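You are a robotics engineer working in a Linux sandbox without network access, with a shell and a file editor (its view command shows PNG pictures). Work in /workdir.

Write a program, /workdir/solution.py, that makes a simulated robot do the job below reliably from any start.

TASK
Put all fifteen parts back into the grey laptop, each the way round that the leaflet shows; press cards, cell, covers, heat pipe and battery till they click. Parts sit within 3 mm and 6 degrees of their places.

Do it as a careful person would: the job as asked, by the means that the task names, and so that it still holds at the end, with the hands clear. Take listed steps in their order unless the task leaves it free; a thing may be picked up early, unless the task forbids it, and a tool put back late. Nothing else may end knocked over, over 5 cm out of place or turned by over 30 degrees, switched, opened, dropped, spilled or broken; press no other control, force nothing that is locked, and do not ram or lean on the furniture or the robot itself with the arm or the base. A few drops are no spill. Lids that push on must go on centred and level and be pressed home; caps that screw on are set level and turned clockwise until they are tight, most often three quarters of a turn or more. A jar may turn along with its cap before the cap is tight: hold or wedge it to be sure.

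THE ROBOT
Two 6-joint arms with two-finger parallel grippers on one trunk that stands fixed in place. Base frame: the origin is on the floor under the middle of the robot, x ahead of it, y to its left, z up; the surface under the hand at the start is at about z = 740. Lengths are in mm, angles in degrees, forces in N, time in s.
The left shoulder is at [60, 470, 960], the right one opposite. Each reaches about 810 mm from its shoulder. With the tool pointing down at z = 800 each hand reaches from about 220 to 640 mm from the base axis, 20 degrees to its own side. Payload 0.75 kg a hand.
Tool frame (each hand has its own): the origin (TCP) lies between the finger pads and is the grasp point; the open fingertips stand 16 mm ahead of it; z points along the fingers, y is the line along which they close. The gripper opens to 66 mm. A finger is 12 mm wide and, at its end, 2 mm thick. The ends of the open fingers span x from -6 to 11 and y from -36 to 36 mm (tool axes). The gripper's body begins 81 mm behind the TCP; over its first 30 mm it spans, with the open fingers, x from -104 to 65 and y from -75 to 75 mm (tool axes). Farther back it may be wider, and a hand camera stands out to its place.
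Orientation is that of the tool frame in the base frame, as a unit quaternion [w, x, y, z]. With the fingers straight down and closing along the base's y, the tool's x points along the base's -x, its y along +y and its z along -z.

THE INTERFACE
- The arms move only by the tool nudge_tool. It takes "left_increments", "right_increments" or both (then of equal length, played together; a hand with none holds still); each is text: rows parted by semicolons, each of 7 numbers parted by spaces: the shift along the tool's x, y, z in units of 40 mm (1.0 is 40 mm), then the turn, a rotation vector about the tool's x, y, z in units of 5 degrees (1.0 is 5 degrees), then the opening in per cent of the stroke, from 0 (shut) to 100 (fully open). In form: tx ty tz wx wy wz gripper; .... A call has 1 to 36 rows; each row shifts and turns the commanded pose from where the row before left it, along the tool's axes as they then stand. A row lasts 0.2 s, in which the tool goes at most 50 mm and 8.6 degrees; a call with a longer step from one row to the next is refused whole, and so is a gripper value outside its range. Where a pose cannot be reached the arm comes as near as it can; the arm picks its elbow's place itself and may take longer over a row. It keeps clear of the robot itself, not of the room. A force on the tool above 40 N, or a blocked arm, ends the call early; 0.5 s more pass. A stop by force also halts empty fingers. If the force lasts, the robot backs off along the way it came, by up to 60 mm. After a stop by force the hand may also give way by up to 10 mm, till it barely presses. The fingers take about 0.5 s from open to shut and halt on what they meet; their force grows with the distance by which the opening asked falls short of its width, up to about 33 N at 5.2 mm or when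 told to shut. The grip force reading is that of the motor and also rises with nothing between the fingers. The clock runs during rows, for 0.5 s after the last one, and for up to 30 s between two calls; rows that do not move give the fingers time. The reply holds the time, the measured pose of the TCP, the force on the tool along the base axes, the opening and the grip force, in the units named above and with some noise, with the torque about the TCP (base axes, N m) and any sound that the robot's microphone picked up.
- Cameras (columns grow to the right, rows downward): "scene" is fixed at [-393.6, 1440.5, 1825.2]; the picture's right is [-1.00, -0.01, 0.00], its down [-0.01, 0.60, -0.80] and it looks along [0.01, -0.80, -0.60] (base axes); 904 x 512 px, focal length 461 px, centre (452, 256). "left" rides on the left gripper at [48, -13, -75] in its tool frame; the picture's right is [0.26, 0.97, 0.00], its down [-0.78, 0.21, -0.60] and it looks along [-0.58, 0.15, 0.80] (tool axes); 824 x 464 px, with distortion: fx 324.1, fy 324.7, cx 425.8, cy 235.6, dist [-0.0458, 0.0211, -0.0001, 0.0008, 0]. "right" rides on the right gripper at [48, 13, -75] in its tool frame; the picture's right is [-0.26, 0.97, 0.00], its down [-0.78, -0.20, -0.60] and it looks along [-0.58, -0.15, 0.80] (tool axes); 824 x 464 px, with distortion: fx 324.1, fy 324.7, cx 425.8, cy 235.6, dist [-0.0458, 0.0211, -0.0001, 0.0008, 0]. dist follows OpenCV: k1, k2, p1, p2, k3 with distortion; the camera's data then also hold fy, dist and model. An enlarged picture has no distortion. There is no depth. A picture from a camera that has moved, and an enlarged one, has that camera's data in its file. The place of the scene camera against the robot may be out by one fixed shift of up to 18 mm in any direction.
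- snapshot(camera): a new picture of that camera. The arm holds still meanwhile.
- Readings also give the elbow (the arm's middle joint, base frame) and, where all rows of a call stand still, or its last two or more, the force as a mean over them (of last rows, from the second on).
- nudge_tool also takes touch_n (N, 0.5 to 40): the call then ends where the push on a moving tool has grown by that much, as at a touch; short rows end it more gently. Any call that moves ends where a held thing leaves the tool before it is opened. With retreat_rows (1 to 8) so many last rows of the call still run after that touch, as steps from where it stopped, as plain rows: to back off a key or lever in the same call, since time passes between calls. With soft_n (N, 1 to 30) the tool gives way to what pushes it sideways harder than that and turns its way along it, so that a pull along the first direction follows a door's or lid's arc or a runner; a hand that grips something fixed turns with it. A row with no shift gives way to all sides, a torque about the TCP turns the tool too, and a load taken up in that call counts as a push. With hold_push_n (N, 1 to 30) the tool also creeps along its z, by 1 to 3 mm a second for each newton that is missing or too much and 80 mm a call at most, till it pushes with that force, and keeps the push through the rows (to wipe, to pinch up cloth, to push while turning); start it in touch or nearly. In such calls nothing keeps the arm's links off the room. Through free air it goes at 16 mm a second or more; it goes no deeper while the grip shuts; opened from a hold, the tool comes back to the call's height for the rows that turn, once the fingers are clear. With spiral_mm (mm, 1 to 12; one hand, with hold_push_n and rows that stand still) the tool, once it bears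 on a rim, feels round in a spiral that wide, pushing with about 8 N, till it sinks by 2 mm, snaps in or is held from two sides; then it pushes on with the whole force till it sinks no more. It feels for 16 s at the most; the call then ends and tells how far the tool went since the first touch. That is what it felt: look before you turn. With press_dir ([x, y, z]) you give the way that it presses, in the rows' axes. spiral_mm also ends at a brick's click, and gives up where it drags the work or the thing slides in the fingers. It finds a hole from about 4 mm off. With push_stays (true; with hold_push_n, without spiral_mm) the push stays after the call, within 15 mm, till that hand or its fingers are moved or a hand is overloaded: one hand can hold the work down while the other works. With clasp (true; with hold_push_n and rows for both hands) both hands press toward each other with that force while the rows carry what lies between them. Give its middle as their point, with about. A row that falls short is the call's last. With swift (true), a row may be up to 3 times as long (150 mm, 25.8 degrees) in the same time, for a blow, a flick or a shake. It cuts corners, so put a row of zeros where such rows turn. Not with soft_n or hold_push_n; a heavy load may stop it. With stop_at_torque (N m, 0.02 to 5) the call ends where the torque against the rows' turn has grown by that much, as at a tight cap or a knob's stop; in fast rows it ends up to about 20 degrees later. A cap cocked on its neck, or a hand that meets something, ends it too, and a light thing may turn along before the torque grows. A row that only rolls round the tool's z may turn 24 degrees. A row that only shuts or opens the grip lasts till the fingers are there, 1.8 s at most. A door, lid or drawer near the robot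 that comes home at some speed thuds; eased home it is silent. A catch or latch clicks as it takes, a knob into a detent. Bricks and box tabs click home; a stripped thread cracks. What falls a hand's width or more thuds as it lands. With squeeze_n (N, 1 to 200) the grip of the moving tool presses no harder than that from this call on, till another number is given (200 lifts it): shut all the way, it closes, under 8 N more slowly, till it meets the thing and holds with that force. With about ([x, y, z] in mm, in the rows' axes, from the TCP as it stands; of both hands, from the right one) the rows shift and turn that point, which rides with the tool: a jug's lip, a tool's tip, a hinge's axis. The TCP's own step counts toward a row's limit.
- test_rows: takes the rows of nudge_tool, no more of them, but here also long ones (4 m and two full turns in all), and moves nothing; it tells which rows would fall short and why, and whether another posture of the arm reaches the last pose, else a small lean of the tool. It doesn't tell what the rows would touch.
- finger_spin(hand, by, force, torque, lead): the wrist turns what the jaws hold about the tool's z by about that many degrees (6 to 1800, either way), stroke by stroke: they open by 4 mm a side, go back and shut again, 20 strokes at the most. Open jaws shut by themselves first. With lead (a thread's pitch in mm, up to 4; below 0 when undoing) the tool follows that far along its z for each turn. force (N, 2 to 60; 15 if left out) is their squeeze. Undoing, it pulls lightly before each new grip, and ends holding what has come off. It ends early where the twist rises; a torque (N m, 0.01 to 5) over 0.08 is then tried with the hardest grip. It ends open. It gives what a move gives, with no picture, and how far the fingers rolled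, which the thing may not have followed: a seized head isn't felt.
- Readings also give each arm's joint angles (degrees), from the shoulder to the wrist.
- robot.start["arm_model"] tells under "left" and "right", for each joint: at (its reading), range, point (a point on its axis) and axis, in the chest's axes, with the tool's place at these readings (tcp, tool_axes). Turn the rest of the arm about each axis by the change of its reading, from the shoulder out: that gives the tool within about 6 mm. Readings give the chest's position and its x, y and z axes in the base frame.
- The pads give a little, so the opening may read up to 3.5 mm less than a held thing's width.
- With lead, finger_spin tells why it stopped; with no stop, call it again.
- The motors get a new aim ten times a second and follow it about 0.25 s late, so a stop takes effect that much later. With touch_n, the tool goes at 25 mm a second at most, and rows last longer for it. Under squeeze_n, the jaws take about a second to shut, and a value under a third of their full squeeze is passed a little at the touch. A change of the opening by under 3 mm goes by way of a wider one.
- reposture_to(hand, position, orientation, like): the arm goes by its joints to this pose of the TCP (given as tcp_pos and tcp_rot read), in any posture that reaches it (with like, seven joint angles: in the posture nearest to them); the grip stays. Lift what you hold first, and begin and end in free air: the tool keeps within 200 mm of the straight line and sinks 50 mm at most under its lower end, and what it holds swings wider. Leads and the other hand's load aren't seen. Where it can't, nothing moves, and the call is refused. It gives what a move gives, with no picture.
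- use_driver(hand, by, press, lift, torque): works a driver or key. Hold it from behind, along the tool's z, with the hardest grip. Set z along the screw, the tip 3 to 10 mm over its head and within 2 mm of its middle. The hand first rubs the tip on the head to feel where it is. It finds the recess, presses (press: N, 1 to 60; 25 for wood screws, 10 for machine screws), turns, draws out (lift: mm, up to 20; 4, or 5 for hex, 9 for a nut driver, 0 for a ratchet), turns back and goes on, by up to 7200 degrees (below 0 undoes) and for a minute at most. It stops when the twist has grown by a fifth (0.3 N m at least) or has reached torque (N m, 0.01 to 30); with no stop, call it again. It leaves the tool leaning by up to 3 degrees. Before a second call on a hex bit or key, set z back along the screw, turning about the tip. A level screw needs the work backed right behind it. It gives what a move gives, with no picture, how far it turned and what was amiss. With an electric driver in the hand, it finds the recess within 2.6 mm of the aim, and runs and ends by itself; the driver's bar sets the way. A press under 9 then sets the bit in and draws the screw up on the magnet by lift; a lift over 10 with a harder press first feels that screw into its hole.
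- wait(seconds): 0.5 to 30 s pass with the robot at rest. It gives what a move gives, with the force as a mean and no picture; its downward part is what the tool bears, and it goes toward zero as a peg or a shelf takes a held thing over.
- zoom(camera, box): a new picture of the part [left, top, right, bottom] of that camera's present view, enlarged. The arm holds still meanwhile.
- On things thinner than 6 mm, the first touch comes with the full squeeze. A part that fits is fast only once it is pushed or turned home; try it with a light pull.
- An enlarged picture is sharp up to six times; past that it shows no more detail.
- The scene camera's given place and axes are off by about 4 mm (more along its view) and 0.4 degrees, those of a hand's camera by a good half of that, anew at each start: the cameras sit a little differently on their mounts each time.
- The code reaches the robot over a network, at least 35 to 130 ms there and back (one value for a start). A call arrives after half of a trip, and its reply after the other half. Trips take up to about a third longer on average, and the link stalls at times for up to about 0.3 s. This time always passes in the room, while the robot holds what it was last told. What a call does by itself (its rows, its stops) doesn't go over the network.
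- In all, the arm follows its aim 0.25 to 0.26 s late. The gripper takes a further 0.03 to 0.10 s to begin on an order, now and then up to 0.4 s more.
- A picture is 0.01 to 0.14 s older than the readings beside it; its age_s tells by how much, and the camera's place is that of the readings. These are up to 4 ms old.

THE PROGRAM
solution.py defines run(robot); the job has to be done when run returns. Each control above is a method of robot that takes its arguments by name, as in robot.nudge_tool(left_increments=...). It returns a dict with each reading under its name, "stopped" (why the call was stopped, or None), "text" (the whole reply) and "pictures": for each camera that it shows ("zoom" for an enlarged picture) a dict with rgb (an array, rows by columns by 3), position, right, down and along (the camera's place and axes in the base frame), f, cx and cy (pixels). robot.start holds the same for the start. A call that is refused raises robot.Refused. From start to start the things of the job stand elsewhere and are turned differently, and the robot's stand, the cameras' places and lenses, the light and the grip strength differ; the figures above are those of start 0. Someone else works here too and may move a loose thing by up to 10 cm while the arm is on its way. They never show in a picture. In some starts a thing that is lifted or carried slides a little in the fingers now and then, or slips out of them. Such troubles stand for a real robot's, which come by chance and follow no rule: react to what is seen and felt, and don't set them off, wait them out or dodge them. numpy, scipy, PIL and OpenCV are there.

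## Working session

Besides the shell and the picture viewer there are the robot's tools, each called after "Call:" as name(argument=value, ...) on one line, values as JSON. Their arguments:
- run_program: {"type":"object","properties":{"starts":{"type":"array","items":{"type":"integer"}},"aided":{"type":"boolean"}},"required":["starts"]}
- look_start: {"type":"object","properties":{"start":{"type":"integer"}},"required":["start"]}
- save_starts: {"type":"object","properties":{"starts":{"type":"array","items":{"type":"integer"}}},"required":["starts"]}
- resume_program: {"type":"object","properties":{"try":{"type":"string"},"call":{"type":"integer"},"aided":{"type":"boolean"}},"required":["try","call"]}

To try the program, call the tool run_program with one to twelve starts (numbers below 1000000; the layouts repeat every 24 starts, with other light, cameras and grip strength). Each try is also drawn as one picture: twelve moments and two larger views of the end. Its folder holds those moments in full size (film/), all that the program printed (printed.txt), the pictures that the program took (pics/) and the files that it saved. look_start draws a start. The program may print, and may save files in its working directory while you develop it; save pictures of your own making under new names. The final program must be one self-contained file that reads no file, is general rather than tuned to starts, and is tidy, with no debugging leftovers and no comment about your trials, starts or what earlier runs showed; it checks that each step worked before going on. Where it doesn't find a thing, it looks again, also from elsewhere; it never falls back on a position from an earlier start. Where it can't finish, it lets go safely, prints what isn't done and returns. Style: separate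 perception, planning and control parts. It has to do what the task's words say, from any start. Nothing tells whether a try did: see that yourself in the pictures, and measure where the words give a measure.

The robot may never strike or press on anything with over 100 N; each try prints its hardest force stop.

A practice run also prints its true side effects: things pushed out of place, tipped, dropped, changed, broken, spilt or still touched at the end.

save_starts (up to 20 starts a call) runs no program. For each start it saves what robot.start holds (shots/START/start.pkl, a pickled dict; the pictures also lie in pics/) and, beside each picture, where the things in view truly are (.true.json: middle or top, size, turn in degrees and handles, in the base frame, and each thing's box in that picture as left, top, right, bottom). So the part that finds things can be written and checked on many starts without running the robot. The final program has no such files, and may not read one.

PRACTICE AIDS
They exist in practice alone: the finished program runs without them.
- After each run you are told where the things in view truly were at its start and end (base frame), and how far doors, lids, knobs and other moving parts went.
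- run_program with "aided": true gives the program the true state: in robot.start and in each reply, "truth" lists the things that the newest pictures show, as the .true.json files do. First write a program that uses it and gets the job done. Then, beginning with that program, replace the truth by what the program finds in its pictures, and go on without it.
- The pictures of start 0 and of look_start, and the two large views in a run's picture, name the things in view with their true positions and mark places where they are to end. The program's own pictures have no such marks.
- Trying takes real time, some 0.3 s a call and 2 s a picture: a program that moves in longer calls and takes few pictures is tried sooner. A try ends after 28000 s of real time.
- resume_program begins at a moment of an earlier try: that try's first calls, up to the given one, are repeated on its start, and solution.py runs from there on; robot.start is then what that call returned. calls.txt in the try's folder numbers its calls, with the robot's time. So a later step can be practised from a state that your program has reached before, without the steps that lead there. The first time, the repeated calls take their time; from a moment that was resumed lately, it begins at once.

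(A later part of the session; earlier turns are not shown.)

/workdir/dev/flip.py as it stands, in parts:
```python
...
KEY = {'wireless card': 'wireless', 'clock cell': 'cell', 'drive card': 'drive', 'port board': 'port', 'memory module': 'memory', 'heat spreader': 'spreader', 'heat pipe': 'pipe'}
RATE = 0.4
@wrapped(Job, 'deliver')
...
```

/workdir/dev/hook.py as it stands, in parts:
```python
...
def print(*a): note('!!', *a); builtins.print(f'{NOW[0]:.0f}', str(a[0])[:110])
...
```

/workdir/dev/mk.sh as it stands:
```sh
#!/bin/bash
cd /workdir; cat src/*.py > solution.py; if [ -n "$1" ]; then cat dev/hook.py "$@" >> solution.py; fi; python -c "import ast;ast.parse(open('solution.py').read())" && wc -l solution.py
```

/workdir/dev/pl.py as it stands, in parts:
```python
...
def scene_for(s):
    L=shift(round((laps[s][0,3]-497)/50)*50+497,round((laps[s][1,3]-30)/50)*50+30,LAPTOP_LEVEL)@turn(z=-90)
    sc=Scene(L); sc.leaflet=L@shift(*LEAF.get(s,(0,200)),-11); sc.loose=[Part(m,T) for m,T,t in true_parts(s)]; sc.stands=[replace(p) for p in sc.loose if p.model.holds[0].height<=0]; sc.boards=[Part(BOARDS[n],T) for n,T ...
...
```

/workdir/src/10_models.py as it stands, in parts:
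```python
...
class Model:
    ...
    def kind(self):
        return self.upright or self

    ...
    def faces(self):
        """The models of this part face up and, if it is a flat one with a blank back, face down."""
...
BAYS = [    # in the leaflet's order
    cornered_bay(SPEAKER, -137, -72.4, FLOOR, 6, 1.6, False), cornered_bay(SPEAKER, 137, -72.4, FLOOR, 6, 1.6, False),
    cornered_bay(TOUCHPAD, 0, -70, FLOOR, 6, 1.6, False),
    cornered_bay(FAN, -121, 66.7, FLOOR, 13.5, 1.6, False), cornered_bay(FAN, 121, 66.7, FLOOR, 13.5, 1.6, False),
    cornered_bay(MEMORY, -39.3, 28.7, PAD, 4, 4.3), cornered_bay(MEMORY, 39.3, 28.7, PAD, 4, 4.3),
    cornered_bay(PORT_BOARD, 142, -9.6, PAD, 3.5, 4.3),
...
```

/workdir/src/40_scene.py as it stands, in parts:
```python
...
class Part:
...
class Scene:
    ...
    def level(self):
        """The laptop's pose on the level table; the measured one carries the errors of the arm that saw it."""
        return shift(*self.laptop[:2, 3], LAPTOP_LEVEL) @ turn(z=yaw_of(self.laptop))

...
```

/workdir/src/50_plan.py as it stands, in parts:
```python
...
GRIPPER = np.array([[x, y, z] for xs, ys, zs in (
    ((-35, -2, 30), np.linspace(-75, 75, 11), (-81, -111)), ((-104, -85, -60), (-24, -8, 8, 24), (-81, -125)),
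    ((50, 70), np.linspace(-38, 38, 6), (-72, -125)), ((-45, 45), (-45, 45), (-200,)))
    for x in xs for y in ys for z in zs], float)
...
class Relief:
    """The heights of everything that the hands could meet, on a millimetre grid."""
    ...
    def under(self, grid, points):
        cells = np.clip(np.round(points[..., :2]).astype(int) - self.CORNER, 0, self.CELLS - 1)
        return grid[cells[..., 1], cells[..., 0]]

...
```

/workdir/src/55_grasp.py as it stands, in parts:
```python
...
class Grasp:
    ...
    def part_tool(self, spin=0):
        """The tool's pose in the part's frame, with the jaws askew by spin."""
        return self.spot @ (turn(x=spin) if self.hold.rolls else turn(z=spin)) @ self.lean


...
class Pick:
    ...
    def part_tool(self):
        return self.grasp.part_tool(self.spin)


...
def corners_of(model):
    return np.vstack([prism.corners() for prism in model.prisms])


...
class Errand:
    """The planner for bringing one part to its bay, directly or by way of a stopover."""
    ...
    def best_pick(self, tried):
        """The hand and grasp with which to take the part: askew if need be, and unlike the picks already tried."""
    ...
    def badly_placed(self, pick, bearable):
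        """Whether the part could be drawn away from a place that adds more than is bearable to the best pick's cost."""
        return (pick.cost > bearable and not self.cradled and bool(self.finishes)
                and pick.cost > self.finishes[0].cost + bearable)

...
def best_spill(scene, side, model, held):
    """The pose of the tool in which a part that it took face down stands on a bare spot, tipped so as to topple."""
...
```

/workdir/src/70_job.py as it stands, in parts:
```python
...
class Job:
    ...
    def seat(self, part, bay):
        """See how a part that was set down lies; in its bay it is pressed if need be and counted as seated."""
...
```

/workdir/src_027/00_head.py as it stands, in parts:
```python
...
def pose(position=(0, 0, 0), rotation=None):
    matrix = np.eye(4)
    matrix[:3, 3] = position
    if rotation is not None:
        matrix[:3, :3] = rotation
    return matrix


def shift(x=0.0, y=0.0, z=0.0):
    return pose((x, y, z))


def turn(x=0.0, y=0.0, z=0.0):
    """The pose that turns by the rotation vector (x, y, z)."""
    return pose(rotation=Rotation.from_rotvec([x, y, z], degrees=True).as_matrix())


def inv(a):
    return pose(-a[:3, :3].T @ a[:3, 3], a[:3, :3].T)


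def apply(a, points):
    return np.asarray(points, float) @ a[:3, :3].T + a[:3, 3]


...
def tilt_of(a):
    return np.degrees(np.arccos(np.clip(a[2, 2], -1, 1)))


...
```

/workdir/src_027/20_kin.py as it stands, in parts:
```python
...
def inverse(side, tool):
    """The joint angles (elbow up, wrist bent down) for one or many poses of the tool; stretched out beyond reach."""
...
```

```bash
cd /workdir && export OMP_NUM_THREADS=1 && cat > /tmp/t47.py <<'E'
exec(open('/workdir/dev/pl.py').read().split("if __name__")[0])
rng=np.random.default_rng(int(sys.argv[1]))
for s in range(int(sys.argv[1]),24,2):
    sc=scene_for(s); k=int(rng.choice([0,2,3,4,5,6,7,8,9,10,11,12,14]))
    for b in BAYS[:k+1]:
        ps=[p for p in sc.loose if p.model is b.model]
        if not ps: continue
        side=np.sign(-b.seat[0,3]); p=max(ps,key=lambda p:side*p.pose[1,3]); sc.loose.remove(p)
        if b is not BAYS[k]: sc.seated[b]=b.seat
    bay=BAYS[k]; kind=bay.model; a=rng.uniform(0.1,0.5); pos=(1-a)*p.pose[:3,3]+a*sc.level[:3,3]
    part=Part(kind.faces[1],shift(*pos[:2],745)@turn(z=rng.uniform(0,360))); sc.loose.append(part)
    t=time.time(); E=Errand(sc,part,bay); pick=E.best_pick([]); bad=E.badly_placed(pick,14); t1=time.time(); sc.loose.remove(part)
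    if not pick.side: print(s,kind.name,'no pick',bad,pos.round()); continue
    held=inv(pick.grasp.part_tool()); T=best_spill(sc,pick.side,part.model,held); q=inverse(pick.side,T); R=Relief(sc)
    c=apply(T@held,corners_of(part.model)); g=R.under(R.heights,(T@held)[:3,3])
    print(s,kind.name[:8],pick.side[0],f'z {E.start[2,3]:.0f} cost {pick.cost:.1f} bad {bad} pitch {np.degrees(np.arcsin(held[0,2])):.0f} | spill uv',apply(inv(sc.level),(T@held)[:3,3])[:2].round(),f'tilt {tilt_of(T@held):.0f} ground {g:.0f} fall {c[:,2].min()-g:.0f} cam {apply(T,GRIPPER)[:,2].min():.0f}',q.round(),f'{t1-t:.1f}s {time.time()-t1:.1f}s',flush=True)
E
python /tmp/t47.py 0 > /tmp/o0 & python /tmp/t47.py 1 > /tmp/o1; wait; cat /tmp/o0 /tmp/o1 | sed 's/  */ /g'
```

```text
0 heat spreader no pick True [457. 261. 751.]
2 clock ce l z 745 cost 8.1 bad False pitch 32 | spill uv [-290. -102.] tilt 106 ground 745 fall 44 cam 756 [ 6. 49. 99. 78. 78. -147.] 0.1s 0.5s
4 clock ce l z 740 cost 8.2 bad False pitch 32 | spill uv [-290. -102.] tilt 106 ground 745 fall 44 cam 756 [ -6. 54. 85. 67. 88. -141.] 0.2s 0.4s
6 heat spreader no pick True [443. 260. 751.]
8 fan r z 740 cost 2.8 bad False pitch 32 | spill uv [383. 220.] tilt 106 ground 740 fall 18 cam 756 [ -8. 58. 77. 110. 50. -136.] 0.1s 0.6s
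10 shield r z 745 cost 0.0 bad False pitch 38 | spill uv [283. 264.] tilt 106 ground 740 fall 5 cam 789 [ 9. 61. 58. 99. 29. -113.] 0.1s 0.5s
12 heat spreader no pick True [496. 230. 751.]
14 fan l z 740 cost 5.2 bad False pitch 32 | spill uv [-449. 225.] tilt 106 ground 740 fall 18 cam 756 [ 13. 61. 68. -121. 37. 136.] 0.1s 0.3s
16 memory m r z 745 cost 2.5 bad False pitch 35 | spill uv [457. 200.] tilt 106 ground 740 fall 13 cam 756 [ 22. 52. 88. -99. 58. 138.] 0.1s 0.5s
18 speaker l z 745 cost 1.5 bad False pitch 35 | spill uv [-325. 218.] tilt 106 ground 740 fall 13 cam 756 [ -9. 51. 93. 113. 51. -144.] 0.1s 0.5s
20 drive ca l z 740 cost 3.3 bad False pitch 32 | spill uv [-421. 222.] tilt 106 ground 740 fall 18 cam 756 [ -14. 53. 88. 109. 55. -142.] 0.1s 0.5s
22 memory module no pick True [ 391. -198. 752.]
1 port board no pick True [ 541. -180. 752.]
3 port boa r z 751 cost 7.6 bad False pitch 27 | spill uv [242. 3.] tilt 106 ground 745 fall 38 cam 756 [ -0. 48. 104. 94. 76. -152.] 0.1s 0.5s
5 heat spreader no pick True [550. 136. 751.]
7 memory m r z 745 cost 2.4 bad False pitch 35 | spill uv [449. 225.] tilt 106 ground 740 fall 13 cam 756 [ 28. 54. 85. -111. 48. 139.] 0.1s 0.5s
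9 heat spr l z 740 cost 6.1 bad False pitch 32 | spill uv [-424. 199.] tilt 106 ground 740 fall 18 cam 756 [ -8. 55. 83. 112. 51. -140.] 0.1s 0.5s
11 drive ca l z 745 cost 2.4 bad False pitch 35 | spill uv [-241. 242.] tilt 106 ground 740 fall 13 cam 756 [ 8. 54. 84. 127. 39. -146.] 0.1s 0.4s
13 touchpad no pick True [467. 448. 752.]
15 memory m r z 745 cost 2.4 bad False pitch 35 | spill uv [323. 240.] tilt 106 ground 740 fall 13 cam 756 [ 10. 62. 66. 118. 32. -133.] 0.1s 0.4s
17 speaker l z 745 cost 0.0 bad False pitch 38 | spill uv [-448. 222.] tilt 106 ground 740 fall 8 cam 756 [ 19. 55. 80. -113. 40. 136.] 0.1s 0.4s
19 drive ca l z 740 cost 5.1 bad False pitch 27 | spill uv [-291. -25.] tilt 106 ground 745 fall 21 cam 756 [ -8. 53. 91. 69. 91. -146.] 0.1s 0.4s
21 touchpad l z 745 cost 6.6 bad False pitch 27 | spill uv [-427. 256.] tilt 106 ground 740 fall 21 cam 756 [ -12. 60. 73. 130. 43. -145.] 0.1s 0.4s
23 drive card no pick True [549. 348. 752.]
```

```bash
cd /workdir && export OMP_NUM_THREADS=1 && sed -e "s/print(s,kind.name,'no pick',bad,pos.round()); continue/sc.loose.append(part); G=grasps_of(part.model); T=E.start@np.array([g.part_tool() for g in G]); print(s,kind.name,'start',E.start[:3,3].round(),'cradled',E.cradled,'strain',[strain(x,T).min().round(1) for x in SHOULDER],'fingers',E.relief.finger_room(T,jaws_for(G[0].hold)).max().round(1),'body',E.relief.room(E.relief.around,apply_each(T,GRIPPER)).max().round(1),'drag',(t:=best_drag(E,A,pick.cost)) and t.move[:2,3]); continue/" /tmp/t47.py | sed 's/^    held=inv.*/    continue/' > /tmp/t48.py; python /tmp/t48.py 0 > /tmp/o0 & python /tmp/t48.py 1 > /tmp/o1; wait; cat /tmp/o0 /tmp/o1 | sed 's/  */ /g; s/np.float64//g'
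```

```text
0 heat spreader start [457. 261. 740.] cradled False strain [(0.0), (inf)] fingers -5.1 body 56.3 drag [-20. -34.64]
6 heat spreader start [443. 260. 740.] cradled False strain [(0.0), (inf)] fingers -19.3 body 56.3 drag [30.64 25.71]
12 heat spreader start [496. 230. 751.] cradled False strain [(0.0), (inf)] fingers -10.2 body 61.9 drag [-30.64 -25.71]
22 memory module start [ 391. -198. 740.] cradled False strain [(inf), (0.0)] fingers -20.0 body 55.3 drag [ 37.59 -13.68]
1 port board start [ 541. -180. 749.] cradled False strain [(inf), (0.0)] fingers -7.6 body 64.3 drag [-30.64 -25.71]
5 heat spreader start [550. 136. 751.] cradled False strain [(inf), (inf)] fingers -6.5 body 67.6 drag [-30.64 25.71]
13 touchpad start [467. 448. 745.] cradled False strain [(0.0), (inf)] fingers -9.5 body 60.5 drag [-6.95 39.39]
23 drive card start [549. 348. 745.] cradled False strain [(0.1), (inf)] fingers -11.7 body 60.3 drag [-37.59 13.68]
```

```bash
cd /workdir && grep -B4 "no longer" runs/027_start*/notes.txt | grep -v shield | grep "sight\|face\|no longer\|PICK" | sed 's/runs.027_start//; s/.notes.txt//; s/  */ /g' | awk '/no longer/{print a; print b; print c; print $0; print ""} {a=b; b=c; c=$0}' | cut -c1-150 | head -70
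```

```text
53- 167.3 #71 PICK upturned speaker [657. 462. 740.] left cost 0.4 pitch 35 spin 0 width 24 at [0. 4. 7.]
53- 179.4 #73 sight 26 0.09 217 [ 1.79 18.21 -0.24] [-0.01 -0.03 -1.38] at [658.9 479.8 739.8] tilt 0.0
53- 179.4 #73 sight 26 0.20 171 [ 17.42 -13.49 1.38] [0.03 0.08 0.39] at [674.6 448.1 741.4] tilt 0.1
53: 179.4 #73 !! speaker: the upturned speaker is no longer where it was

61- 934.2 #512 sight 153 0.13 472 [ 1.43 11.17 -1.6 ] [-0.4 0.09 2.1 ] at [ 696.1 -261.1 740.4] tilt 13.0
61- 934.2 #512 sight 153 0.11 487 [ 2.84 3.03 -0.75] [-0.01 0.02 0.32] at [ 697.5 -269.3 741.2] tilt 12.6
61- 934.2 #512 sight 153 0.33 183 [ 15.75 -11.9 -1.87] [-0.03 -0. 0.47] at [ 710.4 -284.2 740.1] tilt 12.6
61: 934.2 #512 !! memory module: the upturned memory module is no longer where it was

61- 976.6 #530 sight 159 0.23 487 [6.05 2.17 0.21] [ -0.05 0.06 -10.96] at [ 699.3 -272.5 740.7] tilt 0.1
61- 976.6 #530 sight 159 0.23 487 [26.46 4.08 -0.73] [ -0.16 0.26 -10.74] at [ 719.7 -270.6 739.8] tilt 0.3
61- 976.6 #530 sight 159 0.35 184 [ 5.27 -11.89 -0.13] [ -0.04 -0.01 -11.07] at [ 698.5 -286.6 740.4] tilt 0.0
61: 976.6 #530 !! memory module: the upturned memory module is no longer where it was

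61-1040.1 #561 sight 167 0.18 250 [3.25 4.7 7. ] [-0.13 -0.05 -6.04] at [ 677.3 -198.3 756.6] tilt 0.1
61-1040.1 #561 sight 167 0.14 241 [ 2.52 -0.43 1.53] [ 0.01 -0.06 -6.9 ] at [ 676.6 -203.5 751.1] tilt 0.1
61-1040.1 #561 sight 167 0.00 148 [0. 0. 0.] [ 0. -0. 0.] at [ 674.1 -203. 749.6] tilt 0.0
61:1040.1 #561 !! port board: the port board is no longer where it was

61-1516.1 #898 sight 265 0.18 487 [-9. 13.22 -6.12] [-0.16 0.02 -2.4 ] at [ 655.1 -282.8 733.9] tilt 0.2
61-1516.1 #898 sight 265 0.23 488 [ 9.31 12.23 -8. ] [-0.59 0.24 -2.91] at [ 673.4 -283.8 732. ] tilt 0.6
61-1516.1 #898 sight 265 0.56 200 [-15.36 18.22 1.9 ] [-0.05 0.09 -3.31] at [ 648.7 -277.8 741.9] tilt 0.1
61:1516.1 #898 !! memory module: the upturned memory module is no longer where it was

66- 938.3 #521 PICK clock cell [518. 378. 748.] left cost 1.7 pitch 21 spin 120 width 20 at [-3. 0. 1.]
66- 946.0 #523 sight 159 0.42 49 [-2.68 -6.08 -2.03] [-0.03 -0.02 0. ] at [514.9 372.4 745.8] tilt 0.0
66- 946.0 #523 sight 159 0.42 49 [-2.68 -6.08 -2.03] [-0.03 -0.02 0. ] at [514.9 372.4 745.8] tilt 0.0
66: 946.0 #523 !! clock cell: the clock cell is no longer where it was

66-1315.8 #781 PICK clock cell [430. 30. 749.] left cost 1.8 pitch 14 spin 90 width 20 at [2. 0. 0.]
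66-1321.7 #783 sight 231 0.52 63 [ 1.38 -0.19 1.12] [-0.03 0.01 0. ] at [431.1 29.5 758.5] tilt 1.0
66-1321.7 #783 sight 231 0.52 63 [ 1.38 -0.19 1.12] [-0.03 0.01 0. ] at [431.1 29.5 758.5] tilt 1.0
66:1321.7 #783 !! clock cell: the clock cell is no longer where it was

66-1360.7 #807 PICK clock cell [292. 175. 750.] left cost 0.4 pitch 14 spin 60 width 20 at [-2. 0. 0.]
66-1375.5 #810 sight 243 0.46 63 [ 2.08 3.78 -0.6 ] [ 0.03 -0.04 0. ] at [293.7 178.7 749.5] tilt 0.1
66-1375.5 #810 sight 243 0.46 63 [ 2.08 3.78 -0.6 ] [ 0.03 -0.04 0. ] at [293.7 178.7 749.5] tilt 0.1
66:1375.5 #810 !! clock cell: the clock cell is no longer where it was

69- 471.6 #248 sight 80 0.61 493 [ 4.39 -2.03 -8.08] [19.65 4.05 -3.61] at [ 389.4 -246.5 743.9] tilt 20.1
69- 471.6 #248 sight 80 0.41 487 [ 2.35 -5.32 0.02] [-0.22 0.31 -2.54] at [ 387.3 -249.7 752. ] tilt 0.4
69- 471.6 #248 sight 80 0.51 200 [ 4.61 -15.13 -3.68] [ 0.06 0.13 -2.76] at [ 389.6 -259.5 748.3] tilt 0.1
69: 471.6 #248 !! memory module: the memory module is no longer where it was

69- 585.5 #318 sight 100 0.36 427 [-22.72 6.87 -1.32] [ 1.39 0.51 -1.2 ] at [ 398. -282.4 750.4] tilt 1.5
69- 585.5 #318 sight 100 0.21 489 [-4.04 0.36 4.5 ] [ 0.52 -0.12 -0.89] at [ 416.7 -288.9 756.2] tilt 0.5
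69- 585.5 #318 sight 100 0.27 200 [ 3.54 3.79 -0.58] [-0.01 0.02 -0.92] at [ 424.2 -285.5 751.1] tilt 0.0
69: 585.5 #318 !! memory module: the memory module is no longer where it was

69- 995.2 #553 PICK clock cell [501. 480. 747.] left cost 4.5 pitch -14 spin 0 width 20 at [ 2. -0. 0.]
69-1007.3 #556 sight 174 0.51 63 [-0.08 19.42 -2.38] [0.1 0.15 0. ] at [500.9 499.3 744.6] tilt 0.2
69-1007.3 #556 sight 174 0.51 63 [-0.08 19.42 -2.38] [0.1 0.15 0. ] at [500.9 499.3 744.6] tilt 0.2
69:1007.3 #556 !! clock cell: the clock cell is no longer where it was

69-1026.4 #565 PICK clock cell [617. 392. 751.] left cost 1.8 pitch 21 spin 120 width 20 at [3. 0. 1.]
69-1032.8 #567 sight 179 0.49 63 [-3.99 -0.84 1.63] [-0. 0.01 0. ] at [613.3 391.4 752.5] tilt 0.0
69-1032.8 #567 sight 179 0.49 63 [-3.99 -0.84 1.63] [-0. 0.01 0. ] at [613.3 391.4 752.5] tilt 0.0
69:1032.8 #567 !! clock cell: the clock cell is no longer where it was

69-1348.5 #740 PICK upturned heat spreader [662. 462. 745.] left cost 5.4 pitch 35 spin 12 width 22 at [-1. 0. 3.]
69-1351.0 #742 sight 237 0.26 702 [-24.22 10.8 -6.51] [ 0.12 -0.05 0.45] at [637.3 472.9 738.1] tilt 7.6
69-1351.0 #742 sight 237 0.00 176 [ 0. 0. -0.] [ 0. 0. -0.] at [661.5 462.1 744.6] tilt 7.7
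69:1351.0 #742 !! heat spreader: the upturned heat spreader is no longer where it was

69-1712.0 #960 PICK clock cell [313. 505. 750.] left cost 1.5 pitch 21 spin 300 width 20 at [3. 0. 1.]
69-1722.1 #962 sight 308 0.37 60 [-1.72 -2.33 -1.99] [-0.01 -0.01 0. ] at [311.4 502.7 747.8] tilt 0.0
69-1722.1 #962 sight 308 0.37 60 [-1.72 -2.33 -1.99] [-0.01 -0.01 0. ] at [311.4 502.7 747.8] tilt 0.0
69:1722.1 #962 !! clock cell: the clock cell is no longer where it was
```

```bash
cd /workdir && sed -i 's/^RATE = 0.4/RATE = 0.33/' dev/flip.py && dev/mk.sh dev/flip.py
```

```text
2261 solution.py
```

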